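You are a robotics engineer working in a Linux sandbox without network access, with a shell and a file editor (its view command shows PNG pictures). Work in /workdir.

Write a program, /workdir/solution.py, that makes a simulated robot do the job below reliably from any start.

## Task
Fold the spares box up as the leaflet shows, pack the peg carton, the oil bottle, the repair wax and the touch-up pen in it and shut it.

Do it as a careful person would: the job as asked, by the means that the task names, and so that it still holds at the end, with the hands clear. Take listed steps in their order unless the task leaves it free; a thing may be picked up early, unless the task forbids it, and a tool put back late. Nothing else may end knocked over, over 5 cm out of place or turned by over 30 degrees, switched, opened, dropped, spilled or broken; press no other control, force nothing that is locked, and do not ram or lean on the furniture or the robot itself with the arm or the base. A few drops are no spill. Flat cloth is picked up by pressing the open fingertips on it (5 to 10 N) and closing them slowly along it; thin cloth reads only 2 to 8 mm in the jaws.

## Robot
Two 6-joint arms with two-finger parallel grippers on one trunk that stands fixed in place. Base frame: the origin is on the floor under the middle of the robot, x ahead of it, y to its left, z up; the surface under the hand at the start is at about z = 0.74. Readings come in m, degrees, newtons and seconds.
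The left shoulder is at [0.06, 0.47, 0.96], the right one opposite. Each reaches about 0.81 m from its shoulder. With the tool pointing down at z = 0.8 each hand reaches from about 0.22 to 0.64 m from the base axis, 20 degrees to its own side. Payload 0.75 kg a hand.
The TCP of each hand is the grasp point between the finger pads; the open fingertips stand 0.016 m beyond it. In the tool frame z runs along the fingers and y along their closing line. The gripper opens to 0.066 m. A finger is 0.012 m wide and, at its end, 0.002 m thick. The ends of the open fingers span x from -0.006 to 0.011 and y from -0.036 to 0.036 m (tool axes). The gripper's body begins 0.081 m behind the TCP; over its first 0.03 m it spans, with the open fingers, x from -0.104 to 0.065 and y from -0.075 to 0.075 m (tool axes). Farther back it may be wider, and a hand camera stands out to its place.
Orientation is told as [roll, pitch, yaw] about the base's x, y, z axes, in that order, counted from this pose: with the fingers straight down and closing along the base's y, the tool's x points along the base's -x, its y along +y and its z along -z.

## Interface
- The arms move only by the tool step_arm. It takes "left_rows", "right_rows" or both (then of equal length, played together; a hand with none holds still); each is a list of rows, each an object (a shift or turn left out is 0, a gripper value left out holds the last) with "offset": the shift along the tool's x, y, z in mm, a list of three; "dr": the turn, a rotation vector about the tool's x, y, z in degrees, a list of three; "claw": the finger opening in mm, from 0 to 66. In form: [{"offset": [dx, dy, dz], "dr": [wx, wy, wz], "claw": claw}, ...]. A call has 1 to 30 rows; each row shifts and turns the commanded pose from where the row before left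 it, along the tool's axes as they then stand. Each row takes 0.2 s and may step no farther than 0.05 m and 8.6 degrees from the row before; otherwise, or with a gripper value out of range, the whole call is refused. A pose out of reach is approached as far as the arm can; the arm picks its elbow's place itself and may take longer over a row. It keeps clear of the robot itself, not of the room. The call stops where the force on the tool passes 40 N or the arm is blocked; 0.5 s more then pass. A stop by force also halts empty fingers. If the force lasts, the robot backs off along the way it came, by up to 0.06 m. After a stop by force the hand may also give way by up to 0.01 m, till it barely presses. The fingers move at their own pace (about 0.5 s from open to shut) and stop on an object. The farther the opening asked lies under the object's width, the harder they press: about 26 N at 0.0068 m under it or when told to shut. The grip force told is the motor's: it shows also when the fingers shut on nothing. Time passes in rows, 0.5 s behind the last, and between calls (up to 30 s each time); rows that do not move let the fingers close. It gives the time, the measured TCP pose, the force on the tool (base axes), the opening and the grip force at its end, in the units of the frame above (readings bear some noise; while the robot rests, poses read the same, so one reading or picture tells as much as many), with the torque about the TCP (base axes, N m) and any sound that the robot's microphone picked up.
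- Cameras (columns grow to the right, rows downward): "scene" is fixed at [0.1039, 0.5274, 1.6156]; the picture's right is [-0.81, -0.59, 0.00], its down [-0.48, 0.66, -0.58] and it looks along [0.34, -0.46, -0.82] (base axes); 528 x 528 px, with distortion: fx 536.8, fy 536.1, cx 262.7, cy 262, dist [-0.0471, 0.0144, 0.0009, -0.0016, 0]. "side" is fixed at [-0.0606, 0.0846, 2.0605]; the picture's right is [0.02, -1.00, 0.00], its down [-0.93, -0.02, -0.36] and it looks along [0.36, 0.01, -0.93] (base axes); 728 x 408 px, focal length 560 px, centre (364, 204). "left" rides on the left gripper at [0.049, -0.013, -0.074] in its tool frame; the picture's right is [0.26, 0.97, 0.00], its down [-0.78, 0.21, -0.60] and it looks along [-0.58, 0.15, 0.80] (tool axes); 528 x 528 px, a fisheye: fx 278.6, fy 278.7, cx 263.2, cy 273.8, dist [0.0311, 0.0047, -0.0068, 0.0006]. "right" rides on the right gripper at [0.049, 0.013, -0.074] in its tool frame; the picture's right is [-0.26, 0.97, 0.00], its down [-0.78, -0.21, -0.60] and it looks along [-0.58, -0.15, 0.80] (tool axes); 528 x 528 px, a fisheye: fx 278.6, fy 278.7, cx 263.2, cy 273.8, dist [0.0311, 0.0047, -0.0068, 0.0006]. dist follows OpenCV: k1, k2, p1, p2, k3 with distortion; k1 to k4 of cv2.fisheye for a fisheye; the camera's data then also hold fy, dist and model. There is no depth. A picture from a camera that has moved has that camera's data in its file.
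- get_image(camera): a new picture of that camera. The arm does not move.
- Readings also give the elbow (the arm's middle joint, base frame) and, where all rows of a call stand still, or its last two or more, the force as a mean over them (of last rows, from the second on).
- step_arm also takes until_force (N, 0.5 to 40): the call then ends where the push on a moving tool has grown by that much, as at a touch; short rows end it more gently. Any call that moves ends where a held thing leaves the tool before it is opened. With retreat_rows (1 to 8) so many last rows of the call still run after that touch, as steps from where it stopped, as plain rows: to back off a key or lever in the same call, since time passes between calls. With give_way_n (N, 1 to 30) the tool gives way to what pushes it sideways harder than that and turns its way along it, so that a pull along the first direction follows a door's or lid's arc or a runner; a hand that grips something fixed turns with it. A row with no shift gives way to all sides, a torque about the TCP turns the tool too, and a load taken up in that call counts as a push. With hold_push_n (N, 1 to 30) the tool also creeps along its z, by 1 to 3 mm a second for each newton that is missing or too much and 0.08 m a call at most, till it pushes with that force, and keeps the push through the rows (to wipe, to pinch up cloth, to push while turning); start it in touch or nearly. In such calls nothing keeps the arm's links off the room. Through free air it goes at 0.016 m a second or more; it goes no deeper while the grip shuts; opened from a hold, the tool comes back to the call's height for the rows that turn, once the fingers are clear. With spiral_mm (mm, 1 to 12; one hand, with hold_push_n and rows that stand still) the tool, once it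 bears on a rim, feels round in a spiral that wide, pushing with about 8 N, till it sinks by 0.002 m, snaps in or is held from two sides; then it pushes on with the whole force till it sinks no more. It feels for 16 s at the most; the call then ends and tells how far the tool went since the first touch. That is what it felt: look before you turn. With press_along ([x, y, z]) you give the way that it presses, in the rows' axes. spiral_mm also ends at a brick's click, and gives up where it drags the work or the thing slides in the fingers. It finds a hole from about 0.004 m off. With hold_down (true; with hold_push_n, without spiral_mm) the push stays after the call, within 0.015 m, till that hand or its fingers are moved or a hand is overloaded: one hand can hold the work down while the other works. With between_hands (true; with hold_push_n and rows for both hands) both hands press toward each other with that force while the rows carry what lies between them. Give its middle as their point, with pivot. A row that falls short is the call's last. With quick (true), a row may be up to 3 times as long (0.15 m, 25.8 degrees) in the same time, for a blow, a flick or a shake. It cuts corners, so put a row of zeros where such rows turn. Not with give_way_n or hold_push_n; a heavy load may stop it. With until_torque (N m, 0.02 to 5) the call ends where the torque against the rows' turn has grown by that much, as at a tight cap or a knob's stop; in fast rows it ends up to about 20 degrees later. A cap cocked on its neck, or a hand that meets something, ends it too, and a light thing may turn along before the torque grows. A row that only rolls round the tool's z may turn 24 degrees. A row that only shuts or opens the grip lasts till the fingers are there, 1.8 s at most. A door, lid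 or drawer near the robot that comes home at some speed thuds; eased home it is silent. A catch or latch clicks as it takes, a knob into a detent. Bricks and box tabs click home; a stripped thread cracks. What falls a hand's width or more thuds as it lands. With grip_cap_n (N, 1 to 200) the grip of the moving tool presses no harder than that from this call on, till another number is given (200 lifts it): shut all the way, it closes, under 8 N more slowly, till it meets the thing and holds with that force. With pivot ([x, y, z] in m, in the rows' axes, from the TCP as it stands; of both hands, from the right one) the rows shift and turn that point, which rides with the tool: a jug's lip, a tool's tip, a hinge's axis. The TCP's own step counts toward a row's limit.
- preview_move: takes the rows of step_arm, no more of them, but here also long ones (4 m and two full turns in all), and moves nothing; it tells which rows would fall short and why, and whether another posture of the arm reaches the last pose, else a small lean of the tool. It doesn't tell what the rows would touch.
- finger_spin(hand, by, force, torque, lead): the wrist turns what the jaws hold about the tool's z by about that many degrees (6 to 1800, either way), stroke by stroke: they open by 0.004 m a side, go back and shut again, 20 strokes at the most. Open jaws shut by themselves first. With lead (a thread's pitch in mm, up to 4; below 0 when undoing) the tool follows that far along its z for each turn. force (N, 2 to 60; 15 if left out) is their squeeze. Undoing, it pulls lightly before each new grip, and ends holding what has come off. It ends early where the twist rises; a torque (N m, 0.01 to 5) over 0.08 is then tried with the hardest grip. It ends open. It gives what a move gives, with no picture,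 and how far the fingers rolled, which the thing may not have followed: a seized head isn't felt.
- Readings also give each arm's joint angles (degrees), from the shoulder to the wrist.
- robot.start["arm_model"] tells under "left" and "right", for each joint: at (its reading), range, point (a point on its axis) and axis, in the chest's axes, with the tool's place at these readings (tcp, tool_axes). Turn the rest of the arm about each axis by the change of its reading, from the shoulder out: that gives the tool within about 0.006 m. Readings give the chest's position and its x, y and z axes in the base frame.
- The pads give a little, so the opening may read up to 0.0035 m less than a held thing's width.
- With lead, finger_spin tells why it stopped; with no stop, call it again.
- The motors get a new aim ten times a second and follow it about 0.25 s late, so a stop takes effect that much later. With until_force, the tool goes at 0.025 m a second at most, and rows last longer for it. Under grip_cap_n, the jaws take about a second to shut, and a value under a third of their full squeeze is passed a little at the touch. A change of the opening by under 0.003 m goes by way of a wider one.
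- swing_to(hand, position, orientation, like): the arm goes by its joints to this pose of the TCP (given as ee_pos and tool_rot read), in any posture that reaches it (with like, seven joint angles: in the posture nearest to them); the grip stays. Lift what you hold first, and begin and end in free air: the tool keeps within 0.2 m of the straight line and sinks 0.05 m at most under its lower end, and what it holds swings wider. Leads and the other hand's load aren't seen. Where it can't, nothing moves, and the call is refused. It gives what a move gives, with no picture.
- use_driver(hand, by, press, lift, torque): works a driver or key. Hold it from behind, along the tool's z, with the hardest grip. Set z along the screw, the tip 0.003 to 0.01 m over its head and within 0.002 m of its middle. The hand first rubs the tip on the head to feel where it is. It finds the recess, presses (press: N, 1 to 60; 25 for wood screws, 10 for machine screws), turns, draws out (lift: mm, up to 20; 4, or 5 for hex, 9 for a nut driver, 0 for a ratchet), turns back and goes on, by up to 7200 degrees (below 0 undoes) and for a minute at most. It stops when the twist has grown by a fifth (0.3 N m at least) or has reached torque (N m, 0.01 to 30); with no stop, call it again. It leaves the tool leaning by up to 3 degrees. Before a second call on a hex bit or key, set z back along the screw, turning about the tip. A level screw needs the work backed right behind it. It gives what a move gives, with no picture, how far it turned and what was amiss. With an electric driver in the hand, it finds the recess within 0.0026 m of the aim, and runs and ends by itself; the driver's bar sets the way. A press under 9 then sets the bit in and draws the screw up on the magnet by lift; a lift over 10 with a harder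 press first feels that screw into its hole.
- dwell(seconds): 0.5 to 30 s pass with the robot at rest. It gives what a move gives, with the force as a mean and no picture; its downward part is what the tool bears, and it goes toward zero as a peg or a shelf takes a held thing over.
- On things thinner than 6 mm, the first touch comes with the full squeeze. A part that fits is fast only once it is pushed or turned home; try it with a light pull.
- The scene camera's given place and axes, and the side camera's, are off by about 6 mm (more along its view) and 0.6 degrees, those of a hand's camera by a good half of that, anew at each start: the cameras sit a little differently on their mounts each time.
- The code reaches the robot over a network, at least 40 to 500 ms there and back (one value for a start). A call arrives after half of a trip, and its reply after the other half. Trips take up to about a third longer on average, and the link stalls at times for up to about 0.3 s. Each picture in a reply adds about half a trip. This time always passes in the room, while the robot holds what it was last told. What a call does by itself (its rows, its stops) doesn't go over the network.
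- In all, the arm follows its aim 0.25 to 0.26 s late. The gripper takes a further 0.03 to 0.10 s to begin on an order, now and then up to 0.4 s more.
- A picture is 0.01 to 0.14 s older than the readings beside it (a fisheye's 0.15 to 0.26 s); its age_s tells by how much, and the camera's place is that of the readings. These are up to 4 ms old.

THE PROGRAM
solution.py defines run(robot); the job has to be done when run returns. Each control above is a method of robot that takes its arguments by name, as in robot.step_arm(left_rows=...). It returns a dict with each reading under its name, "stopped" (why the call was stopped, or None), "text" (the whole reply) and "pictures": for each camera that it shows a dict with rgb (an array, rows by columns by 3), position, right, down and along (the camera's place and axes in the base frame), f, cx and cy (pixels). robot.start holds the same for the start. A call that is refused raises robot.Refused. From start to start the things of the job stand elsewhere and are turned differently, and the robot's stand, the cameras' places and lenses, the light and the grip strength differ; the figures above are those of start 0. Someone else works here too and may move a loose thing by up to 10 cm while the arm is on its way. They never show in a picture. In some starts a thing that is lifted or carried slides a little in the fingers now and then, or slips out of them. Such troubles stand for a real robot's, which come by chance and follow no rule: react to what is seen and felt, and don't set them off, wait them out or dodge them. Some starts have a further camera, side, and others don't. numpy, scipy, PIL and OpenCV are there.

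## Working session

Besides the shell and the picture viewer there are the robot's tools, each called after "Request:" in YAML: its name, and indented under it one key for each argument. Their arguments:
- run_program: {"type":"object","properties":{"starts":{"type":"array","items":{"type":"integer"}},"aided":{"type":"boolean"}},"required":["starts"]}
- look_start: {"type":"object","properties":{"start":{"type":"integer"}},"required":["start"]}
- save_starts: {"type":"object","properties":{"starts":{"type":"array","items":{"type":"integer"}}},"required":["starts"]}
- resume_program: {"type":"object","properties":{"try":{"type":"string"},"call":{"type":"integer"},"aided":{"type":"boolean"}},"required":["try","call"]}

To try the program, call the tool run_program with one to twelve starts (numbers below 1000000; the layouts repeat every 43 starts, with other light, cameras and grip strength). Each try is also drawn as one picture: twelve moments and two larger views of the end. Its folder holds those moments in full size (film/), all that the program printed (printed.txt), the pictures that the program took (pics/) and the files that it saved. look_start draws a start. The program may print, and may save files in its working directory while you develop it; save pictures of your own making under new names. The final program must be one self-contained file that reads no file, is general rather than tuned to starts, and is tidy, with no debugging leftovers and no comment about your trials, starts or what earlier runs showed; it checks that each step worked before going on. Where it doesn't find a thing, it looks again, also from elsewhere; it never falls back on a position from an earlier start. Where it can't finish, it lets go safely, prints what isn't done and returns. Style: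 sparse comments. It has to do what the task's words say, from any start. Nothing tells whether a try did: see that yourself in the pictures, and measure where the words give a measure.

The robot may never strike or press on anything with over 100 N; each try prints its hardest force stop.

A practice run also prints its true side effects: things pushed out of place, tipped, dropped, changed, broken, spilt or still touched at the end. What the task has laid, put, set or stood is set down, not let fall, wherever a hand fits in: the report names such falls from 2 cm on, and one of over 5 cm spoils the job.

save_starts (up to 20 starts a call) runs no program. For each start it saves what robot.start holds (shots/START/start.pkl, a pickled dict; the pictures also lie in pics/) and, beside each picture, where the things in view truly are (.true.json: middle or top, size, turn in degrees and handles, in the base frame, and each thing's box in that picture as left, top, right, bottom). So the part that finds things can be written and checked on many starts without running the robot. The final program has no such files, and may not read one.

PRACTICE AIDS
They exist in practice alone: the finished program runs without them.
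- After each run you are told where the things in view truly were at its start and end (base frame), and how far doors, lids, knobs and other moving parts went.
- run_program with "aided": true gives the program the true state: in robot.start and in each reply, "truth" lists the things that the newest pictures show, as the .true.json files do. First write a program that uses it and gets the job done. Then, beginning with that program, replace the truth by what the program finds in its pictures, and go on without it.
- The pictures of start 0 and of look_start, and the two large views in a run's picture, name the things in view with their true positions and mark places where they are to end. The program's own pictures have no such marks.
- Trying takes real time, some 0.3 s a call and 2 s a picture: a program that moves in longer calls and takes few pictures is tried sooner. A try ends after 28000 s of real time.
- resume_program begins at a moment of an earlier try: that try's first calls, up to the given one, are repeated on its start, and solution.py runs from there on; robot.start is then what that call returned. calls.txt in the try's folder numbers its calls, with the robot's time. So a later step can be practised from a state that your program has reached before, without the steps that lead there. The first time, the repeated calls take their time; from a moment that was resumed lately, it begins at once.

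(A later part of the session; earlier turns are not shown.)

```bash
cd /workdir && cat src/d_rig.py src/e_picture.py
```

```text
PLATFORM_X, PLATFORM_Z = 0.18, 0.84
CRUISE = 0.88


def surface_points(vertices, spacing):
    points = []
    for triangle in vertices[ConvexHull(vertices).simplices]:
        n = int(norm(triangle - np.roll(triangle, 1, 0)).max() / spacing) + 1
        points.append(np.array([(i, j, n - i - j) for i in range(n + 1) for j in range(n + 1 - i)]) @ triangle / n)
    points = np.vstack(points)
    return np.vstack([points[np.unique(np.round(points / spacing), axis=0, return_index=True)[1]], vertices])


FINGERS = np.vstack([surface_points(part, 0.003) for part in hand_parts(1, 0)[:2]])


class Rig:
    """Plans and plays the moves of both arms."""

    def __init__(self, robot):
        self.robot = robot
        self.left, self.right = Arm('left', robot.start), Arm('right', robot.start)
        self.arms = (self.left, self.right)
        self.skins = {(arm, claw): np.vstack([surface_points(part, 0.012) for part in hand_parts(arm.side, claw)])
                      for arm in self.arms for claw in (0, 33, 66)}
        self.obstacles = []
        self.heard = ''

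    def other(self, arm):
        return self.right if arm is self.left else self.left

    def skin(self, arm, q, claw):
        tip, axes, _ = arm.forward(q)
        return self.skins[arm, 33 * round(claw / 33)] @ axes.T + tip

    def clearance(self, arm, steps, *others):
        """The least room that the hand has on its way, less what it should keep free."""
        room = 0.02
        for q, claw, push in steps[::-2]:
            points = self.skin(arm, q, claw)
            told = self.skin(arm, q - arm.error + arm.forward(q)[2] @ push / STIFFNESS, claw)
            body = points[self.skins[arm, 33 * round(claw / 33)][:, 2] < -0.06]
            room = min(room, np.maximum(told[:, 0] - PLATFORM_X, told[:, 2] - PLATFORM_Z).min() - 0.006,
                       body[:, 2].min() - TABLE - 0.006, norm(told - arm.shoulder).min() - 0.13,
                       *[tree.query(points, distance_upper_bound=0.04)[0].min() - margin
                         for tree, margin in (*self.obstacles, *others)])
        return room

    def swept(self, arm, steps=None):
        """What the other hand has to keep clear of."""
        steps = steps or [(arm.joints, arm.claw, arm.push)]
        return cKDTree(np.vstack([self.skin(arm, q, claw) for q, claw, _ in steps[::-2]])), 0.014

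    def options(self, arm, plans, *others):
        """For each plan and wrist posture that the arm can follow: its room, its index and its steps."""
        for index, ways in enumerate(plans):
            starts = [arm.inverse(ways[0].at, ways[0].axes, arm.joints * [1, 1, 1, 0, 0, 1] + [0, 0, 0, 0, pitch, 0])
                      for pitch in (9, -9)]
            for q in {q[4]: q for q in starts if q is not None}.values():
                steps = arm.path(ways, q)
                if steps is not None:
                    bend = min(abs(np.degrees(step[0][4])) for step in steps)
                    room = min(self.clearance(arm, steps, *others), (bend - 12) * MM)
                    if room > -0.006:
                        yield room, index, steps

    def ranked(self, arm, plans, *others):
        """The plans with good room in their order, then the rest by their room."""
        tight = []
        for option in self.options(arm, plans, *others):
            if option[0] > 0.005:
                yield option
            else:
                tight.append(option)
        yield from sorted(tight, key=lambda option: -option[0])

    def reaches(self, arm, steps):
        rows, last = [], arm.command
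        for q, _, push in steps[::-(len(steps) // 30 + 1)][::-1]:
            row, last = arm.row(last, q, push)
            rows.append(row)
        return 'fall short' not in self.robot.preview_move(**{f'{arm.name}_rows': rows})['text']

    def route(self, arm, goal, claw, card):
        """Waypoints to the given joint angles, over the work and past the other hand."""
        tip, axes = arm.aim()
        end, end_axes, _ = arm.forward(goal)
        best, others = (-0.006, None), (self.swept(self.other(arm)), (card, 0.012))
        for height, back in itertools.product(CRUISE + np.array([-0.04, 0, 0.05, 0.1, 0.14]), (0, 0.04, 0.09)):
            over = [np.array([p[0], p[1] + back * arm.side, max(p[2], height)]) for p in (tip, end)]
            up, down = arm.path([Way(over[0])]), arm.path([Way(over[1])], goal)
            if up is None or down is None:
                continue
            first, last = up[-1][0], down[-1][0]
            # The wrist passes its stretched pose with the other joints at rest.
            flip = [np.r_[(first + last)[:4] / 2, np.sign(q[4]) * 0.35, (first + last)[5] / 2] for q in (first, last)]
            across = [Way(by_joints=q, claw=claw, pace=40) for q in flip * int(first[4] * last[4] < 0) + [last]]
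            ways = [Way(over[0]), *across, Way(end, end_axes)]
            steps = arm.path(ways)
            if steps is None:
                continue
            low = min(self.skin(arm, q, opening)[:, 2].min() for q, opening, _ in arm.path(across, first))
            room = min(self.clearance(arm, steps[1:-1], *others), low - CRUISE + 0.055)
            if room > 0:
                return ways
            best = max(best, (room, ways), key=lambda option: option[0])
        return best[1]

    def begin(self, arm, plans, card, *others):
        """Bring the hand to the start of the best plan, and return the rest of that plan."""
        for _, index, steps in itertools.islice(self.ranked(arm, plans, self.swept(self.other(arm)), *others), 8):
            ways = self.route(arm, *steps[0][:2], card)
            if ways and self.reaches(arm, arm.path(ways) + steps):
                self.move({arm: ways})
                return plans[index][1:]
        raise NoRoom(f'the {arm.name} hand has no free way')

    def move(self, plan, **options):
        paths = {arm: arm.path(ways) for arm, ways in plan.items()}
        if any(steps is None for steps in paths.values()):
            raise Failed('a pose is out of reach')
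        count = max(map(len, paths.values())) + 2
        for first in range(0, count, 30):
            rows = {f'{arm.name}_rows': arm.rows((steps + steps[-1:] * count)[first:min(first + 30, count)])
                    for arm, steps in paths.items()}
            self.take(self.robot.step_arm(**rows, **options))

    def dwell(self, seconds):
        self.take(self.robot.dwell(seconds=seconds))

    def take(self, reading):
        self.last = reading
        for arm in self.arms:
            arm.read(reading)
        self.heard += ' '.join(str(value) for key, value in reading.items() if 'sound' in key or 'heard' in key)
        short = [f'{key}: {value}' for key, value in reading.items() if 'out of reach' in key]
        if reading['stopped'] or short:
            for arm in self.arms:
                arm.take_over()
            raise Failed(reading['stopped'] or short[0])

    def correct(self, arm, along=np.eye(3), most=6.0):
        """Take up what the fingertips lag behind their aim, as far as so many newtons explain."""
        levers = arm.forward(arm.joints)[2]
        lag = along.T @ along @ (arm.aim()[0] - arm.pose()[0])
        force = along.T @ along @ np.linalg.solve(levers.T / STIFFNESS @ levers + 1e-4 * np.eye(3), lag)
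        arm.trim = arm.trim + levers @ force / max(1, norm(force) / most) / STIFFNESS




class Picture:
    def __init__(self, name, data, arm):
        self.name, self.arm, self.angles = name, arm, arm and arm.angles
        self.told = np.array(data['position']), np.column_stack([data[key] for key in ('right', 'down', 'along')])
        self.position, self.axes = self.told
        self.focal, self.centre = np.array([data['f'], data.get('fy', data['f'])]), np.array([data['cx'], data['cy']])
        self.dist, self.fisheye = np.array(data.get('dist', np.zeros(5))), data.get('model') == 'fisheye'
        self.slip = np.zeros(6)

        # The table serves as the reference for colour cast and brightness.
        rgb = cv2.GaussianBlur(np.asarray(data['rgb'], np.float32), (0, 0), 0.7) + 4
        warm, yellow = self.hues(rgb)
        table = (yellow - warm > 0.28) & (warm < 0.05) & (np.abs(yellow - 0.3) < 0.16) & (rgb[..., 1] > 45)
        if table.sum() > 2000:
            rgb *= (np.array([89.6, 100, 75.6]) / rgb[table].mean(0)).astype(np.float32)
        warm, yellow = self.hues(rgb)
        self.rgb, self.light = rgb, rgb[..., 1].copy()
        self.green = (np.abs(warm + 0.1) < 0.13) & (np.abs(yellow - 0.32) < 0.18) & (yellow - warm > 0.23) & (self.light > 22)
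        self.card = (np.abs(warm - 0.34) < 0.2) & (np.abs(yellow - 0.4) < 0.22) & (self.light > 18)
        self.white = (np.abs(warm - 0.02) < 0.1) & (np.abs(yellow) < 0.15) & (self.light > 95)
        self.keys = {'peg carton': (warm < -0.15) & (yellow < -0.05) & (self.light > 25),
                     'oil bottle': (warm > 0.38) & (yellow < 1.7 * warm) & (rgb[..., 0] < 140),
                     'repair wax': (yellow > 0.45 + warm) & (warm > 0.03),
                     'touch-up pen': (warm > 0.5) & (rgb[..., 0] > np.interp(warm, (0.55, 0.7), (140, 70)))}
        self.layers = np.dstack([rgb[..., 0] - rgb[..., 1], self.light, self.card, self.green | self.white])

    @staticmethod
    def hues(rgb):
        return np.log(rgb[..., 0] / rgb[..., 1]), np.log(rgb[..., 1] / rgb[..., 2])

    def pose(self, errors):
        """The camera's true place and axes, given the errors of its mount and of its arm's joints."""
        position, axes = self.told
        position, axes = position + axes @ errors[:3], axes @ turn(errors[3:6])
        if not self.arm:
            return position, axes
        (told, told_axes, _), (tip, tip_axes, _) = (self.arm.forward(self.angles + e) for e in (0, errors[6:]))
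        return tip + tip_axes @ told_axes.T @ (position - told), tip_axes @ told_axes.T @ axes

    def project(self, points):
        x, y, z = np.moveaxis((points - self.position) @ self.axes, -1, 0)
        k = self.dist
        if self.fisheye:
            off = np.hypot(x, y) + 1e-9
            angle = np.minimum(np.arctan2(off, z), 1.6)
            scale = angle * np.polyval([*k[::-1], 1], angle ** 2) / off
            u, v = x * scale, y * scale
        else:
            x, y = x / np.maximum(z, 0.01), y / np.maximum(z, 0.01)
            r2 = np.minimum(x * x + y * y, 1)
            scale = 1 + r2 * (k[0] + r2 * (k[1] + r2 * k[4])) + 2 * (k[2] * y + k[3] * x)
            u, v = x * scale + k[3] * r2, y * scale + k[2] * r2
        return np.stack([u, v], -1) * self.focal + self.centre

    @staticmethod
    def sample(layer, pixels):
        flat = np.zeros((-(-(pixels.size + 1) // 2000) * 1000, 2), np.float32)
        flat[:pixels.size // 2] = pixels.reshape(-1, 2)
        values = cv2.remap(np.asarray(layer, np.float32), flat.reshape(-1, 1000, 2), None, cv2.INTER_LINEAR)
        return values.reshape(-1, *layer.shape[2:])[:pixels.size // 2].reshape(pixels.shape[:-1] + layer.shape[2:])

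    def shows(self, layer, points):
        return self.sample(layer, self.project(points))


def edge_samples():
    """Points along the panels' edges: panel index, place in the flat blank, and the way out."""
    rows = []
    for index, (_, _, _, outline) in enumerate(PANELS.values()):
        outline = np.c_[outline, np.zeros(len(outline))]
        for a, b in zip(outline, np.roll(outline, -1, 0)):
            out, count = np.cross(unit(b - a), UP), int(norm(b - a) / 6)
            out *= np.sign(out @ (a - outline.mean(0)))
            rows += [(index, (a + (b - a) * (i + 0.5) / count) * MM, out) for i in range(count)]
    return map(np.array, zip(*rows))


def slab(outline):
    sides = np.insert(ConvexHull(np.array(outline) * MM).equations, 2, 0, 1)
    return np.vstack([sides, [[0, 0, s, -CARD / 2 * MM] for s in (1, -1) * 3]])[:9]


NAMES = list(PANELS)
EDGE_PANEL, EDGE_POINT, EDGE_OUT = edge_samples()
SLABS = np.array([slab(panel[3]) for panel in PANELS.values()])


def family(name):
    return [name] + [kin for child in NAMES if PANELS[child][0] == name for kin in family(child)]


class Card:
    """The box's panels in space."""

    def __init__(self, box):
        frames = box.frames()
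        self.rots, self.shifts = (np.array([frames[name][k] for name in NAMES]) for k in (0, 1))

    def place(self, panel, points):
        return np.einsum('nij,nj->ni', self.rots[panel], points) + self.shifts[panel]

    def behind(self, eye, points):
        """How far beyond each point the line of sight first meets the card."""
        normals = (SLABS[..., :3] @ self.rots.transpose(0, 2, 1))
        start = (np.einsum('pki,pi->pk', normals, eye - self.shifts) + SLABS[..., 3]).astype(np.float32)
        rates = normals.astype(np.float32) @ unit(points - eye).T.astype(np.float32) + np.float32(1e-9)
        depth = -start[..., None] / rates
        enter, leave = np.where(rates < 0, depth, 0).max(1), np.where(rates > 0, depth, 9).min(1)
        return np.where(enter < leave, enter, 9).min(0) - norm(points - eye)


class Outline:
    """The edges of the card that a picture should show, and how well it shows them at each offset."""

    def __init__(self, picture, card, reach, panels=NAMES):
        chosen = np.isin(EDGE_PANEL, [NAMES.index(name) for name in panels])
        panel, local, eye = EDGE_PANEL[chosen], EDGE_POINT[chosen].copy(), picture.position
        out, face = np.einsum('nij,nj->ni', card.rots[panel], EDGE_OUT[chosen]), card.rots[panel, :, 2]
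        sight = eye - card.place(panel, local)
        local[:, 2] = -np.sign((sight * out).sum(1) * (sight * face).sum(1)) * CARD / 2 * MM
        points, along = card.place(panel, local), np.cross(face, out)
        away = unit(np.cross(along, sight))
        away *= np.sign((away * out).sum(1))[:, None]
        pixels, beyond = picture.project(points), card.behind(eye, points + 0.0025 * away)
        seen = ((card.behind(eye, points + 0.0002 * away) > 0) & (beyond > 0.006)
                & np.all((pixels > 3) & (pixels < np.array(picture.light.shape[::-1]) - 4), 1))
        self.panel, self.local, self.pixels, self.outer = panel[seen], local[seen], pixels[seen], beyond[seen] > 1
        across = unit(picture.project((points + along * MM)[seen]) - self.pixels)[:, ::-1] * [1, -1]
        step = ((picture.project((points + away * MM)[seen]) - self.pixels) * across).sum(1)
        self.across, self.scale = across * np.sign(step)[:, None], np.abs(step)

        self.reach = 1.5 + reach * self.scale
        width = int(2 * min(self.reach.max(initial=2), 45)) + 2
        self.offsets = np.arange(-width, width + 1) / 2
        line = self.pixels[:, None] + self.across[:, None] * (np.arange(-width - 4, width + 5) / 2)[:, None]
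        red, light, brown, ground = np.moveaxis(picture.sample(picture.layers, line), -1, 0)
        level = (light[:, :-8] + light[:, 8:]) / 2 + 8
        against_ground = np.maximum(red[:, 2:-6] - red[:, 6:-2], 0) / level / 0.12 * ground[:, 8:]
        against_card = np.abs(light[:, 2:-6] - light[:, 6:-2]) / level / 0.14 * brown[:, 8:]
        self.strength = np.where(self.outer[:, None], against_ground, against_card) * brown[:, :-8]
        self.covered = (brown + ground)[:, width - 2:width + 11].mean(1) < 0.6

    def best(self):
        """For each sample, the offset and the strength of the likeliest edge."""
        worth = np.tanh(self.strength) * np.maximum(1 - (self.offsets / self.reach[:, None]) ** 2 / 2, 0)
        worth[:, 1:-1] *= self.strength[:, 1:-1] >= np.maximum(self.strength[:, :-2], self.strength[:, 2:])
        around = worth[:, 2:-2].argmax(1)[:, None] + np.arange(5)
        peak = np.take_along_axis(self.strength, around, 1) ** 4 + 1e-9
        return (self.offsets[around] * peak).sum(1) / peak.sum(1), worth[:, 2:-2].max(1, initial=0)
```

```bash
cd /workdir && cat src/f_eyes.py src/g_hands.py
```

```text
MOUNT_SPREAD = np.array([0.003] * 3 + [0.007] * 3)
JOINT_SPREAD = np.radians([2, 1, 1, 4, 2, 3])
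SLIP_SPREAD = np.array([0.0007] * 3 + [0.002] * 3)
PLACE = {'x': 30, 'y': 30, 'yaw': 10}


def nudged(box, changes):
    """The box with its place (mm, degrees) and folds changed by so much."""
    folds = {name: box.folds[name] + changes.get(name, 0) for name in NAMES}
    return box.moved(*(changes.get(key, 0) for key in PLACE)).folded(folds)


def locate(pictures, layers, thing, shift, twist):
    """The place within so many mm and degrees where the thing covers the best pixels."""
    points = thing.local(thing.points()) * MM
    points = points[::len(points) // 400 | 1]
    while shift > 2:
        moves = corners(*(np.linspace(-span, span, 9) for span in (shift, shift, twist)))
        options = [thing.moved(*move) for move in moves]
        places = np.array([points @ option.axes.T + option.at(0, 0, 0) for option in options], np.float32)
        scores = -1e-4 * norm(moves / [shift, shift, twist])
        for picture, layer in zip(pictures, layers):
            blur = shift / 8 * MM * picture.focal[0] / norm(picture.position - thing.at(0, 0, 0))
            scores += picture.shows(cv2.GaussianBlur(np.float32(layer), (0, 0), max(blur, 0.5)), places).mean(1)
        thing, shift, twist = options[scores.argmax()], shift / 2, twist / 2.2
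    return thing


def card_layers(pictures):
    return [0.3 * picture.card - picture.green - 0.3 * picture.white for picture in pictures]


def agreement(pictures, box, reach):
    """The share of the box's outline that the pictures bear out."""
    outlines = [Outline(picture, Card(box), reach) for picture in pictures]
    worth = np.concatenate([edges.best()[1][edges.outer & ~edges.covered] for edges in outlines])
    return worth.sum() / (len(worth) + 10)


def likeliest_fold(pictures, box, name, doubt):
    def score(angle):
        option, kin = box.folded({name: angle}), family(name)
        card, points = Card(option), option.points(*set(NAMES) - set(kin))[::3]
        total = -((angle - box.folds[name]) / doubt) ** 2
        for picture in pictures:
            edges = Outline(picture, card, 1.5, kin)
            total += np.sum((edges.best()[1] - 0.4) * ~edges.covered) - 0.3 * picture.shows(picture.green, points).sum()
        return total
    step = 1 if name in ('back', 'lid', 'front') else 2.5
    angles = np.arange(max(box.folds[name] - 3.5 * doubt, -15 if 'ear' in name else 0), box.folds[name] + 2 * doubt, step)
    return box.folded({name: max(angles, key=score)})


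CELL = 0.004
CELLS = np.stack(np.meshgrid(np.arange(0.12, 0.8, CELL), np.arange(-0.68, 0.58, CELL), TABLE, indexing='ij'), -1)[:, :, 0]


def find_spare(pictures, name, allowed):
    """The spare at its likeliest place among the allowed cells, or None."""
    votes = sum(picture.shows(picture.keys[name], CELLS + 0.014 * UP) for picture in pictures)
    votes = ndimage.gaussian_filter(votes, 3.5) * allowed
    layers = [np.where(p.keys[name], 0.5, 0.1 * p.white - p.green - 0.5 * p.card * (p.light > 70)) for p in pictures]
    best = (0.1, None)
    for _ in range(3):
        if votes.max() < 0.08:
            break
        spot = CELLS[np.unravel_index(votes.argmax(), votes.shape)]
        votes *= (norm(CELLS - spot) > 0.06) & (votes > votes.max() / 3)
        spare = locate(pictures, layers, Spare(*spot[:2], 0, name), 24, 80)
        worth = sum(p.shows(layer + 0.5 * p.keys[name], spare.points()).mean() for p, layer in zip(pictures, layers))
        best = max(best, (worth, spare), key=lambda found: found[0])
    return best[1]


class Table:
    """The table's edges and what else stands on it."""

    def __init__(self, pictures, things):
        votes = sum(p.shows(p.green, CELLS) * (1 if p.arm else 0.5) for p in pictures)
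        self.near = np.percentile([CELLS[column.argmax(), 0, 0] for column in (votes > 2.5).T if column.any()], 20)
        self.right = np.percentile([CELLS[0, row.argmax(), 1] for row in votes > 2.5 if row.any()], 20)
        on_top = (CELLS[..., 0] > self.near + 0.015) & (CELLS[..., 1] > self.right + 0.015)
        loose = cKDTree(np.vstack([thing.points()[:, :2] for thing in things])).query(CELLS[..., :2])[0] < 0.005
        taken = ndimage.binary_opening(on_top & (votes < 0.9) & ~loose, np.ones((5, 5)))
        white = sum(p.shows(p.white, CELLS) for p in pictures) > 2
        labels, count = ndimage.label(taken)
        depth, heights = ndimage.distance_transform_edt(taken) * CELL, np.zeros(taken.shape)
        for part in (labels == label for label in range(1, count + 1)):
            if white[part].mean() > 0.5 and CELLS[part][:, 0].mean() > self.near + 0.35:
                heights[part] = np.minimum(2 * depth[part], 0.27)  # a leaflet, leaning back
            else:
                heights[part] = 0.09 if part.sum() * CELL ** 2 > 0.016 else 0.04
        inner = ndimage.minimum_filter(heights, 3)
        shell = [CELLS[(heights > z) & (inner < z + 0.006)] + z * UP for z in np.arange(0, 0.27, 0.005)]
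        self.clutter = cKDTree(np.vstack(shell))
        self.free = ~taken & (CELLS[..., 0] > self.near) & (CELLS[..., 1] > self.right)


class Eyes:
    """Keeps track of the box, and of the errors in what the cameras and the joints tell."""

    def __init__(self, rig):
        self.rig = rig
        self.arms = {arm.name: arm for arm in rig.arms}
        self.fixed = [name for name in rig.robot.start['pictures'] if name not in self.arms]
        self.errors = {name: np.zeros(12) for name in [*self.arms, *self.fixed]}
        self.box = Box(0.4, -0.05, 0, dict.fromkeys(NAMES, 0.0))
        self.doubts = {}
        self.pictures = []

    def picture(self, name):
        reading = self.rig.robot.get_image(camera=name)
        picture = Picture(name, reading['pictures'][name], self.arms.get(name))
        self.settle(picture)
        return picture

    def settle(self, picture):
        picture.position, picture.axes = picture.pose(self.errors[picture.name] + np.r_[picture.slip, np.zeros(6)])

    def fit(self, pictures, box, spreads, reaches, calibrate=False, panels=NAMES):
        """Bring the card's edges onto those in the pictures. Spreads tell what may change, and how readily."""
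        keys, cameras = list(spreads), sorted({picture.name for picture in pictures}) * calibrate
        spread = np.concatenate([list(spreads.values()), *[SLIP_SPREAD] * len(pictures),
                                 *[np.r_[MOUNT_SPREAD * (1 if name in self.arms else 2.5), JOINT_SPREAD] for name in cameras]])
        state = np.concatenate([np.zeros(len(keys)), *[picture.slip for picture in pictures],
                                *[self.errors[name] for name in cameras]])
        slips = len(keys) + np.arange(6 * len(pictures)).reshape(-1, 6)
        errors = dict(zip(cameras, len(keys) + slips.size + np.arange(12 * len(cameras)).reshape(-1, 12)))
        fitted = box
        for reach in reaches:
            card, varied = Card(fitted), [Card(nudged(fitted, {key: 0.01})) for key in keys]
            information, pull = np.diag(spread ** -2.0), -state / spread ** 2
            for picture, own in zip(pictures, slips):
                edges = Outline(picture, card, reach, panels)
                miss, worth = edges.best()
                points = card.place(edges.panel, edges.local)
                slope = np.stack([((picture.project(points + 1e-5 * axis) - edges.pixels) * edges.across).sum(1) / 1e-5
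                                  for axis in np.eye(3)], 1)
                poses = [picture.pose(self.errors[picture.name] + step) for step in 1e-4 * np.eye(13, 12, -1)]
                motions = np.array([np.r_[position - poses[0][0], axes @ turn_between(poses[0][1], axes)]
                                    for position, axes in poses[1:]]) / 1e-4
                by_camera = -np.c_[slope, np.cross(points - picture.position, slope)] @ motions.T
                by_box = [((other.place(edges.panel, edges.local) - points) * slope).sum(1) / 0.01 for other in varied]
                columns = np.r_[:len(keys), own, errors.get(picture.name, own[:0])]
                jacobian = np.column_stack([*by_box, by_camera[:, :6], by_camera])[:, :len(columns)]
                noise = (0.5 + (0.3 + reach / 5) * edges.scale) * np.where(edges.outer, 1, 2.5)
                weight = (worth > 0.3) * worth / (1 + (miss / (edges.reach / 2.5)) ** 2) / (2 * noise) ** 2
                information[np.ix_(columns, columns)] += jacobian.T * weight @ jacobian
                pull[columns] += jacobian.T * weight @ miss
            state = state + np.linalg.solve(information, pull)
            fitted = nudged(box, dict(zip(keys, state)))
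            self.errors.update({name: state[columns] for name, columns in errors.items()})
            for picture, own in zip(pictures, slips):
                picture.slip = state[own]
                self.settle(picture)
        return fitted

    def find_blank(self, pictures):
        layers = card_layers(pictures)
        boxes = [self.fit(pictures, locate(pictures, layers, self.box.moved(*move), 110, 25), PLACE, (15, 8, 4))
                 for move in corners((-40, 40), (-90, 90), (-25, 25))]
        box = max(boxes, key=lambda box: agreement(pictures, box, 5))
        if agreement(pictures, box, 5) < 0.35:
            return False
        self.box, self.pictures = box, pictures
        return True

    def calibrate(self, picture):
        """Learn the errors of the cameras and joints from one more picture of the flat blank."""
        box = self.box
        self.settle(picture)
        if picture.arm and sum(other.arm is picture.arm for other in self.pictures) < 2:
            self.fit([picture], box, {}, (30, 25, 20, 14, 9, 6, 4), True)
        self.pictures.append(picture)
        self.box = self.fit(self.pictures, box, PLACE, (10, 6, 3, 2), True)

    def expect(self, folds, place=None):
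        """Note what the hands are about to change."""
        self.box = Box(*place, self.box.folds) if place else self.box.folded(folds)
        self.doubts.update(dict.fromkeys(folds, 30))

    def fix(self, folds):
        self.box = self.box.folded(folds)
        self.doubts = {name: doubt for name, doubt in self.doubts.items() if name not in folds}

    def look(self):
        self.pictures = [self.picture(name) for name in (*self.arms, 'scene')]
        self.box = self.track(self.pictures)
        self.doubts = dict.fromkeys(self.doubts, 7)

    def glance(self, arm):
        """Take up a small shift of the box, as the hand that is to work on it sees it."""
        self.box = self.fit([self.picture(arm.name)], self.box, {'x': 4, 'y': 4, 'yaw': 1.5}, (8, 4, 2))

    def track(self, pictures):
        loose = [kin for name, doubt in self.doubts.items() if doubt > 10 for kin in family(name)]
        steady = [name for name in NAMES if name not in loose]
        for shift in (0, 40, 130):
            box = locate(pictures, card_layers(pictures), self.box, shift, shift / 3)
            box = self.fit(pictures, box, PLACE, (14, 10, 6, 3), panels=steady)
            for name in sorted(self.doubts, key=NAMES.index):
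                box = likeliest_fold(pictures, box, name, self.doubts[name])
            box = self.fit(pictures, box, {**PLACE, **dict.fromkeys(self.doubts, 4)}, (3, 2, 1))
            if agreement(pictures, box, 2) > 0.55:
                return box
        raise Failed('the box is not to be seen')


FRONT = ('front', 'rim', 'inner', 'near tab', 'far tab')


class Hands:
    """What the steps have in common: how the hands hold, touch, leave and look at the box."""

    def __init__(self, robot):
        self.rig = Rig(robot)
        self.left, self.right = self.rig.arms
        self.eyes = Eyes(self.rig)
        self.move = self.rig.move
        self.table = None
        self.spares = {}

    @property
    def box(self):
        return self.eyes.box

    def begin(self, arm, plans, *others):
        return self.rig.begin(arm, list(plans), self.box.raised()[0], *others)

    def hand(self, arm, lean, tilt=0, spin=0):
        """Axes of a hand that leans to its own side, tilts to the far side and closes along the box's x."""
        return self.box.axes @ ry(tilt) @ rx(-arm.side * lean) @ rz(spin - arm.side * 90) @ DOWN

    def corner(self, axes, claw=0, toward=(0, 0, 0)):
        """From the lowest corner of the fingertip that lies that way to the middle between the tips."""
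        return (axes[:, 0] * np.clip(axes[2, 0] * 20, -1, 1) * 5.5
                - axes[:, 1] * np.sign(axes[:, 1] @ self.box.axes @ toward) * claw / 2) * MM

    def touch(self, axes, box, panel, x, y, force=0.0, claw=0, finger=0):
        """A finger (or both, shut) at the outside of a panel, its tip over the given point of it."""
        rot = box.frames()[panel][0]
        points = FINGERS[FINGERS[:, 1] * finger >= 0] @ axes.T @ rot / MM + [x, y, 0]
        tip = box.on(panel, x, y, -CARD / 2 - points[inside(PANELS[panel][3], points, 1), 2].max())
        return Way(tip - axes[:, 1] * finger * claw / 2 * MM, axes, claw, rot[:, 2] * force)

    def swing(self, axes, claw, pivot, out, radius, angle, inward=0.0, onward=0.0):
        """A fingertip at a panel that stands at that angle about a crease, pushing toward and round it."""
        radial, tangent = np.array(out) * cos(angle) + UP * sin(angle), UP * cos(angle) - np.array(out) * sin(angle)
        return Way(self.box.at(*(pivot + radial * radius)) + self.corner(axes, claw, out), axes, claw,
                   self.box.axes @ (onward * tangent - inward * radial), pace=10)

    def holds(self, arm, spots, force=15, leans=(36, 43, 28, 50), spins=(0,), height=CARD):
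        plans = []
        for (x, y), spin, lean, tilt in itertools.product(spots, spins, leans, (0, -10, -20, 10, -30)):
            axes = self.hand(arm, lean, tilt, spin)
            spot = self.box.at(x, y, height) + self.corner(axes)
            plans.append([Way(spot + 0.03 * UP, axes, 0), Way(spot, pace=8), Way(push=-force * UP, rows=2)])
        return plans

    def clear_of(self, holds):
        """The raised card, but for the front wall where that is what the hand is to hold."""
        at_front = abs(self.box.local(holds[0][1].at)[1] - HALF_Y) < 15
        return self.box.raised(*FRONT * int(at_front))

    def press(self, arm, holds, *others):
        self.move({arm: self.begin(arm, holds, self.clear_of(holds), *others)})

    def work(self, arm, plans, holds):
        """Hold the card down with the other hand, where it leaves room, and bring this one to its work."""
        rig, holder, best = self.rig, self.rig.other(arm), (-1, None)
        for own, _, steps in itertools.islice(rig.ranked(arm, plans()), 6):
            swept = rig.swept(arm, steps)
            for room, _, _ in rig.options(holder, holds, swept, self.clear_of(holds)):
                best = max(best, (min(own, room), swept), key=lambda option: option[0])
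                if room > min(own, 0.005):
                    break
            if best[0] >= min(own, 0.005):
                break
        if best[1] is None:
            raise NoRoom('the hands have no room side by side')
        self.make_way(arm)
        self.press(holder, holds, best[1])
        self.eyes.glance(arm)
        return self.begin(arm, plans())

    def leave(self, *arms):
        """Ease off, let go and draw the hands up."""
        plan = {}
        for arm in arms:
            tip = arm.pose()[0]
            let_go = [Way(claw=min(arm.width + 24, OPEN), rows=3)] if arm.width > arm.claw + 1.2 else []
            if let_go or tip[2] < TABLE + 0.065:
                arm.trim = np.zeros(6)
                above = np.array([tip[0], tip[1], max(tip[2] + 0.02, TABLE + 0.075)])
                plan[arm] = [Way(tip, rows=2), *let_go, Way(tip + 0.02 * UP, pace=10), Way(above)]
        if plan:
            self.move(plan)

    def views(self, arm, distances):
        return [[Way(self.box.at(x, y * arm.side, z), self.hand(arm, lean, tilt), OPEN)]
                for z, y, x, tilt, lean in itertools.product((125, 170, 215), distances, (-10, -50), (0, -15), (20, 32))]

    def make_way(self, arm):
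        self.begin(arm, self.views(arm, (150, 180)), (self.box.raised()[0], 0.03))

    def inspect(self):
        """Take the hands off the box and see where it is and how its panels stand."""
        self.leave(*self.rig.arms)
        for arm in sorted(self.rig.arms, key=lambda arm: -arm.tcp[2]):
            self.make_way(arm)
        self.eyes.look()
```

```bash
cd /workdir && cat src/h_steps.py
```

```text
class Folder(Hands):
    """The single moves of the folding."""

    def drag(self, spots, goal):
        """Press on the flat card and slide it to the goal; it takes two hands to turn it."""
        start, plan = self.box, {}
        line = [Place(*place) for place in np.linspace((start.x, start.y, start.yaw), goal, 13)]
        for arm, options in spots.items():
            on_table = [spot for spot in options if start.at(*spot, 0)[0] > self.table.near + 0.03
                        and min(place.at(*spot, 0)[1] for place in line) > self.table.right + 0.02]
            plans = self.holds(arm, on_table, 7, (30, 40, 20) if arm is self.left else (0, 10, 20, 30))
            for ways in plans:
                path = [place.at(*start.local(ways[1].at)) for place in line]
                ways += [Way(b, push=4 * unit(b - a) - 7 * UP) for a, b in zip(path, path[1:])]
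            ways = self.begin(arm, plans)
            self.move({arm: ways[:2]})
            plan[arm] = ways[2:]
        self.eyes.expect({}, goal)
        self.move(plan)
        for _ in range(3):
            if max(norm((arm.aim()[0] - arm.pose()[0])[:2]) for arm in spots) < 0.005:
                break
            for arm in spots:
                self.rig.correct(arm, np.eye(3)[:2], 2)
            self.move({arm: [Way(push=arm.push)] for arm in spots})

    def square_up(self, goal):
        if abs(self.box.yaw - goal[2]) < 4 or self.box.y > goal[1] + 0.05:
            self.drag({self.right: [(0, -55)]}, (*goal[:2], self.box.yaw))
        else:
            self.drag({self.left: [(0, 145), (0, 110)], self.right: [(0, -215), (60, -200), (60, -160)]}, goal)

    def shift(self, s, place):
        """Take the tray by a side wall, which also sets that wall upright, and slide it to the given place."""
        R, plans = self.right, []
        spot, end = self.box.on(f'{SIDE[s]} side', s * 116, -10), Place(*place).at(s * HALF_X, -10, 26)
        for lean in (15, 25, 5, 35):
            axes = self.hand(R, lean, -4 * s)
            plans.append([Way(spot + 0.045 * UP, axes, 40), Way(spot, pace=12), Way(claw=0, rows=5),
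                          Way(end, rz(place[2] - self.box.yaw) @ axes, rows=3, pace=12), Way(rows=2),
                          Way(claw=40, rows=3), Way(end + 0.06 * UP)])
        ways = self.begin(R, plans, self.box.raised(*set(NAMES) - set(family('lid'))))
        self.eyes.expect({}, place)
        self.move({R: ways})

    def ease_side(self, s):
        """Hold a side wall flat and raise the blank's other edge, so that the crease between takes a set."""
        arm = self.right if s < 0 else self.left
        holder, out, reach = self.rig.other(arm), (-s, 0, 0), 2 * HALF_X + WALL
        flat = self.box.folds[f'{SIDE[-s]} side'] < 6
        force = 7 if flat else 4

        def plans():
            for scoop, lean in itertools.product((8, 5), (28, 20, 36, 12, 44)):
                def at(*stage):
                    return self.swing(self.hand(arm, lean, -s * scoop), OPEN, np.array([s * HALF_X, 0, -1]), out, *stage)
                outside = at(reach + 7, 0)
                ways = [replace(outside, at=outside.at + 0.03 * UP)]
                for top in (24, 45)[not flat:]:
                    ways += [replace(outside, pace=6), replace(at(reach, 0, force), rows=5),
                             replace(at(reach, 0, force), rows=2),
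                             *[at(reach, angle, force, 1.2) for angle in (1, 2, *np.linspace(4, top, top // 4))],
                             *[replace(at(reach, angle, force * 0.6), pace=20) for angle in range(top - 8, 7, -8)],
                             replace(at(reach + 8, 6), rows=3)]
                yield ways
        ways = self.work(arm, plans, self.holds(holder, [(s * 112, 0), (s * 112, 25 * holder.side)]))
        self.eyes.expect({'near side': 15, 'far side': 15 * (s > 0)})
        self.move({arm: ways, holder: [Way(push=holder.push, rows=5),
                                       Way(push=holder.push + self.box.axes @ out * force / 2, rows=5)]})

    def crease(self, arm, ways, seconds, folds):
        """Hold the fold at its deepest for a while: the last four waypoints let it spring back."""
        self.eyes.expect(folds)
        self.move({arm: ways[:-4]})
        self.rig.dwell(seconds)
        self.move({arm: ways[-4:]})

    def fold_side(self, s):
        R, name = self.right, f'{SIDE[s]} side'

        def plans():
            rest = self.box.folds[name]
            first = max(rest - 18, 0)
            for scoop, lean in itertools.product((14, 8, 4, 0, -5) if rest > 18 else (14, 8, 4), (28, 20, 36, 12, 44)):
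                def at(*stage):
                    return self.swing(self.hand(R, lean, s * scoop), OPEN, np.array([s * HALF_X, -8, 0]), (s, 0, 0), *stage)
                outside = at(WALL * cos(rest - first) + 9, first)
                yield [replace(outside, at=outside.at + 0.035 * UP), replace(outside, pace=6),
                       replace(at(44, first, 3), rows=3),
                       *[at(np.interp(angle, (0, 45), (43, 35)), angle, np.interp(angle, (20, 60), (3, 0)),
                            np.interp(angle, (0, 30, 120, 140), (2, 5, 7, 9)))
                         for angle in np.linspace(first + 7, 141, 19)],
                       replace(at(38, 100), rows=3), at(40, 70), at(45, 50), Way(at(45, 50).at + 0.05 * UP)]
        self.crease(R, self.work(R, plans, self.holds(self.left, [(0, 30), (-20, 45)])), 15, {name: 82})

    def ear_holds(self, arm, end):
        return self.holds(self.rig.other(arm), [(0, -30 * end), (-20, -45 * end), (0, 0)], 18, spins=(0, 90, -90))

    def fold_ear(self, s, end):
        """Start low and far out on the ear, so that it gives way before its side wall does."""
        arm = self.left if end > 0 else self.right
        side, name = f'{SIDE[s]} side', ear(s, end)

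        def plans():
            first = self.box.folds[name] - 16
            for (scoop, late), lean in itertools.product(((8, 8), (3, 3), (2, -8)), (25, 18, 32, 10, 40, 47)):
                def at(angle, force=0.0):
                    box = self.box.folded({name: angle, side: np.interp(angle, (0, 30), (self.box.folds[side], 90))})
                    return self.touch(self.hand(arm, lean, s * np.interp(angle, (30, 110), (scoop, late))), box, name,
                                      s * np.interp(angle, (40, 100), (106, 114)),
                                      end * np.interp(angle, (30, 110), (117, 111)), force, 30, s * arm.side)
                outside = at(first)
                yield [replace(outside, at=outside.at + 0.05 * UP), replace(outside, pace=12),
                       *[at(angle, np.interp(angle, (-20, 10, 130), (0, 2, 4)))
                         for angle in np.linspace(first + 8, 138, 17)],
                       replace(at(100), rows=2), at(75), at(58), Way(at(58).at + 0.06 * UP)]
        self.crease(arm, self.work(arm, plans, self.ear_holds(arm, end)), 4, {side: 75, name: 80})

    def pinch_ear(self, s, end):
        """Push an ear on over with one finger and pinch it toward its side wall, which the other finger backs."""
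        arm = self.left if end > 0 else self.right
        side, name = f'{SIDE[s]} side', ear(s, end)

        def plans():
            box, inward, first = self.box.folded({side: 90}), -s * self.box.axes[:, 0], self.box.folds[name] - 18
            for lean, tilt in itertools.product((25, 18, 32, 10, 40, 47), (0, -5)):
                def at(angle, pushing=False):
                    force = pushing * np.interp(angle, (first + 8, 120, 150), (0, 4, 7))
                    way = self.touch(axes, box.folded({name: angle}), name, s * 110, end * 114, force, 0,
                                     np.sign(axes[:, 1] @ inward))
                    claw = HALF_X + CARD / 2 - s * box.local(way.at)[0] + np.interp(angle, (80, 120, 140), (32, 18, 0))
                    return replace(way, at=way.at - inward * claw / 2 * MM, claw=min(claw, OPEN),
                                   push=way.push - inward * (way.push @ inward) * (90 < angle < 135))
                axes = self.hand(arm, lean, tilt)
                yield [replace(at(first), at=at(first).at - 0.045 * axes[:, 2]), replace(at(first), pace=12),
                       *[at(angle, True) for angle in np.linspace(first + 8, 156, 14)],
                       replace(at(125), rows=3), replace(at(100), rows=2), at(70), Way(at(70).at - 0.05 * axes[:, 2])]
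        holds = self.wall_holds() if self.box.folds['inner'] > 70 else self.ear_holds(arm, end)
        self.crease(arm, self.work(arm, plans, holds), 4, {name: 92})

    def ease_front(self):
        """Hold the front wall flat and tip the tray up by a side wall, so that the front crease takes a set."""
        R, pivot = self.right, np.array([0, HALF_Y, 0])

        def plans():
            grip, loose = np.array([HALF_X + 1, -12, 29]), self.box.on('far side', 119, -12)
            for lean, tilt in itertools.product((38, 30, 22, 46), (-4, -8)):
                def at(angle, force):
                    return Way(self.box.at(*(pivot + rx(-angle) @ (grip - pivot))), self.hand(R, lean - angle, tilt), 0,
                               self.box.axes @ rx(-angle) @ UP * force, pace=10)
                yield [Way(loose + 0.04 * UP, self.hand(R, lean, tilt), 44), Way(loose, pace=12), replace(at(0, 0), rows=5),
                       *[at(angle, min(angle / 4, 3.5)) for angle in range(3, 40, 6)], replace(at(42, 3.5), rows=10),
                       *[at(angle, 0) for angle in (30, 20, 10, 2)], Way(loose, claw=44, rows=3)]
        ways = self.work(R, plans, self.holds(self.left, [(0, 108)]))
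        self.eyes.expect({'front': 20, 'far side': 85})
        self.move({R: ways})

    def roll_front(self):
        """Raise the front wall, roll its top over with one finger and squeeze its two layers together."""
        L, R = self.left, self.right

        def plans():
            _, y, z = self.box.local(self.box.on('inner', 0, 176, -1.5))
            # y and z of the inner fingertip, opening, lean, push along y and z
            stages = [(y + 14, z + 25, 0, 30, 0, 0), (y + 12, max(z - 16, 4), 0, 30, 0, 0),
                      (y - 6, max(z - 12, 7), 0, 30, -2, 0), (158, 32, 0, 30, -2, 1), (135, 60, 0, 28, -3, 1.5)]
            if z > 60:
                stages = [(165, 90, 0, 28, 0, 0), (160, 50, 0, 28, 0, 0), (115, 45, 0, 26, -2, 0), (100, 58, 10, 24, -3, 0)]
            stages += [(105, 78, 20, 22, -3, 1)] * int(z <= 60)
            stages += [(80, 84, 46, 14, -3.5, 0), (62, 82, 46, 10, -4.5, -2.5), (50, 74, 46, 8, -4, -5),
                       (43, 62, 46, 6, -2, -8), (42, 50, 46, 4, -1, -11), (45, 38, 44, 3, 0, -12), (50, 27, 30, 2, 0, -11),
                       (54, 18, 25, 1, 0, -10), (56, 11, 23, 0, 0, -7), (74, 11, 0, 0, 0, -6)]
            for tilt, spin in itertools.product((-20, -28, -12, -34), (-90, 90)):
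                ways = []
                for y, z, claw, lean, *push in stages:
                    axes = self.hand(L, lean, tilt, spin)
                    ways.append(Way(self.box.at(-8, y, z) + self.corner(axes, claw, (0, -1, 0)), axes, claw,
                                    self.box.axes @ [0, *push], rows=3, pace=10))
                yield ways
        ways = self.work(L, plans, self.holds(R, [(0, -25), (15, -30)], spins=(-90, 90, 0)))
        self.eyes.expect(dict.fromkeys(FRONT[:3], 55))
        self.move({L: ways})
        for force in (4, 6, 8, 8, 8, 8):
            if L.width < 11.5:
                break
            self.move({L: [Way(push=self.box.axes @ [0, side * force, -5], rows=3) for side in (-1, 1, 1, 0)]})
        if 5 < L.width < 11.5:
            self.eyes.fix(dict.fromkeys([*FRONT[:3], 'near side', 'far side', ear(1, 1), ear(-1, 1)], 90))

    def lock_front(self, x):
        """Press on the wall's top, which sets the tabs in their slots."""
        self.press(self.left, self.holds(self.left, [(x, HALF_Y - 6)], 22, (20, 12, 28, 36), height=WALL + 3))
        self.rig.dwell(0.5)

    def raise_back(self):
        """Tip the tray up by its front wall while the table keeps the back wall flat."""
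        R, plans = self.right, []
        pivot, grip = np.array([0, -HALF_Y, 2]), np.array([0, HALF_Y - 3.3, 16])
        for tilt, spin in itertools.product((0, -10, -20), (-90, 90)):
            def at(angle, force=0.0):
                axes = self.box.axes @ rx(angle) @ self.box.axes.T @ self.hand(R, 0, tilt, spin)
                return Way(self.box.at(*(pivot + rx(angle) @ (grip - pivot))), axes, 0, -force * UP, pace=15)
            down = replace(at(0), claw=40, pace=12)
            above = replace(down, at=down.at + 0.055 * UP)
            plans.append([above, down, replace(at(0), rows=5), *[at(angle, 3 + angle / 25) for angle in range(6, 97, 6)],
                          replace(at(96, 7), rows=40), *[at(angle) for angle in range(90, -1, -6)],
                          replace(down, rows=3), above])
        self.begin(self.left, self.views(self.left, (240, 270)))
        ways = self.begin(R, plans)
        self.eyes.expect({'back': 38})
        self.move({R: ways})

    def wall_holds(self):
        """Stand astride the front wall, press on the box's floor and grip the wall."""
        plans = []
        for tilt, spin in itertools.product((-20, -28, -10, -34), (90, -90)):
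            axes = self.hand(self.left, 0, tilt, spin)
            spot = self.box.at(0, HALF_Y - 3.3, CARD) + self.corner(axes)
            plans.append([Way(spot + 0.06 * UP, axes, 36), Way(spot + 0.004 * UP, pace=12), Way(claw=16, rows=2),
                          Way(spot, push=-15 * UP, rows=2), Way(claw=0, push=-15 * UP, rows=3)])
        return plans

    @staticmethod
    def gripping(box, name, beyond, along, slant, flip, claw=0, back=0.0):
        """Fingertips on both faces of a wing or the flap, coming from the lid's free end at a slant."""
        _, crease, out, _ = PANELS[name]
        rot = box.frames()[name][0]
        toward, across = rot @ [-sin(slant) * (out[0] or 1), cos(slant), 0], rot[:, 2] * flip
        spot = box.on(name, crease[0] + out[0] * beyond, along if out[0] else crease[1] - beyond)
        return Way(spot - back * toward, np.stack([np.cross(across, toward), across, toward], 1), claw, pace=15)

    def bend(self, name):
        """Grip a wing or the flap and turn it about its crease."""
        s = PANELS[name][2][0]
        approaches = list(itertools.product((24, 17, 11), (s,)) if s else itertools.product((0, -15, 15), (1, -1)))

        def plans():
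            rest, back = self.box.folds[name], self.box.folds['back']
            for top, approach in itertools.product((140, 128, 116), approaches):
                def at(angle, *more):
                    dip = 0 if s else np.interp(angle, (55, top), (0, back - 17))
                    box = self.box.folded({name: angle, 'back': back - dip})
                    return self.gripping(box, name, 22 if s else 11, -235, *approach, *more)
                yield [at(rest, 44, 0.04), at(rest, 44), replace(at(rest), rows=5),
                       *[at(angle) for angle in np.linspace(rest, top, 16)],
                       at(100), at(75), replace(at(75, 24), rows=3), at(75, 24, 0.04)]
        self.crease(self.right, self.work(self.right, plans, self.wall_holds()), 4, {name: 78})

    def wring(self, name):
        """Take a standing wing between its edge and its crease, and turn it on over."""
        s = PANELS[name][2][0]

        def plans():
            first = self.box.folds[name] - 10
            for slant in (24, 17, 11):
                def at(angle, *more):
                    way = self.gripping(self.box.folded({name: angle - 90}), name, -12, -215, slant, s, *more)
                    return replace(way, at=way.at + way.axes[:, 1] * s * np.interp(angle, (60, 90), (0.012, 0.019)))
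                yield [at(first, OPEN, 0.05), at(first, OPEN), replace(at(first, 28), rows=4),
                       *[at(angle, 28) for angle in np.linspace(first, 155, 15)],
                       at(130, 28), replace(at(130, OPEN), rows=3), at(110, OPEN), at(110, OPEN, 0.065)]
        self.crease(self.right, self.work(self.right, plans, self.wall_holds()), 2, {name: 95})

    def shut(self):
        """Push the lid over with one hand while the other leads the flap in behind the front wall."""
        L, R = self.left, self.right

        def plans():
            rest = self.box.folds['back'], self.box.folds['lid']
            for lean, tilt in itertools.product((55, 45), (0, -12)):
                def at(back, lid, force):
                    axes = self.hand(R, np.interp(back + lid, (70, 160), (lean + 10, lean - 20)), tilt)
                    return self.touch(axes, self.box.folded({'back': back, 'lid': lid}), 'lid', 0, -235, force)
                stages = [*np.linspace(rest, (90, max(rest[1], 36)), 7)[1:], *np.linspace((90, max(rest[1], 42)), (90, 60), 4)]
                yield [at(rest[0] - 12, rest[1], 0), at(*rest, 0.5), *[at(*stage, 2.5) for stage in stages],
                       *[replace(at(90, lid, 3), rows=2) for lid in range(66, 91, 6)], replace(at(90, 90, 12), rows=4)]

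        def finger(y, z, push=0):
            return Way(self.box.at(0, y, z), push=self.box.axes @ [0, -push, 0], rows=2, pace=10)
        ways = self.work(R, plans, self.holds(L, [(0, HALF_Y - 4)], 10, (48, 40), height=WALL + 3))
        self.eyes.expect({'back': 89, 'lid': 92, 'flap': 87})
        self.move({R: ways[:-6]})
        self.move({L: [finger(80, 60), finger(90, 90)]})
        self.move({R: ways[-6:-5]})
        self.move({L: [finger(70, 82, 2), finger(56, 82, 4)]})
        for way, y, z in zip(ways[-5:-2], (58, 62, 68), (66, 58, 58)):
            self.move({R: [way], L: [finger(y, z, 3)]})
        self.move({L: [finger(90, 66), finger(125, 90)]})
        if R.pose()[0][2] < R.aim()[0][2] + 0.012:
            self.move({R: ways[-2:]})
```

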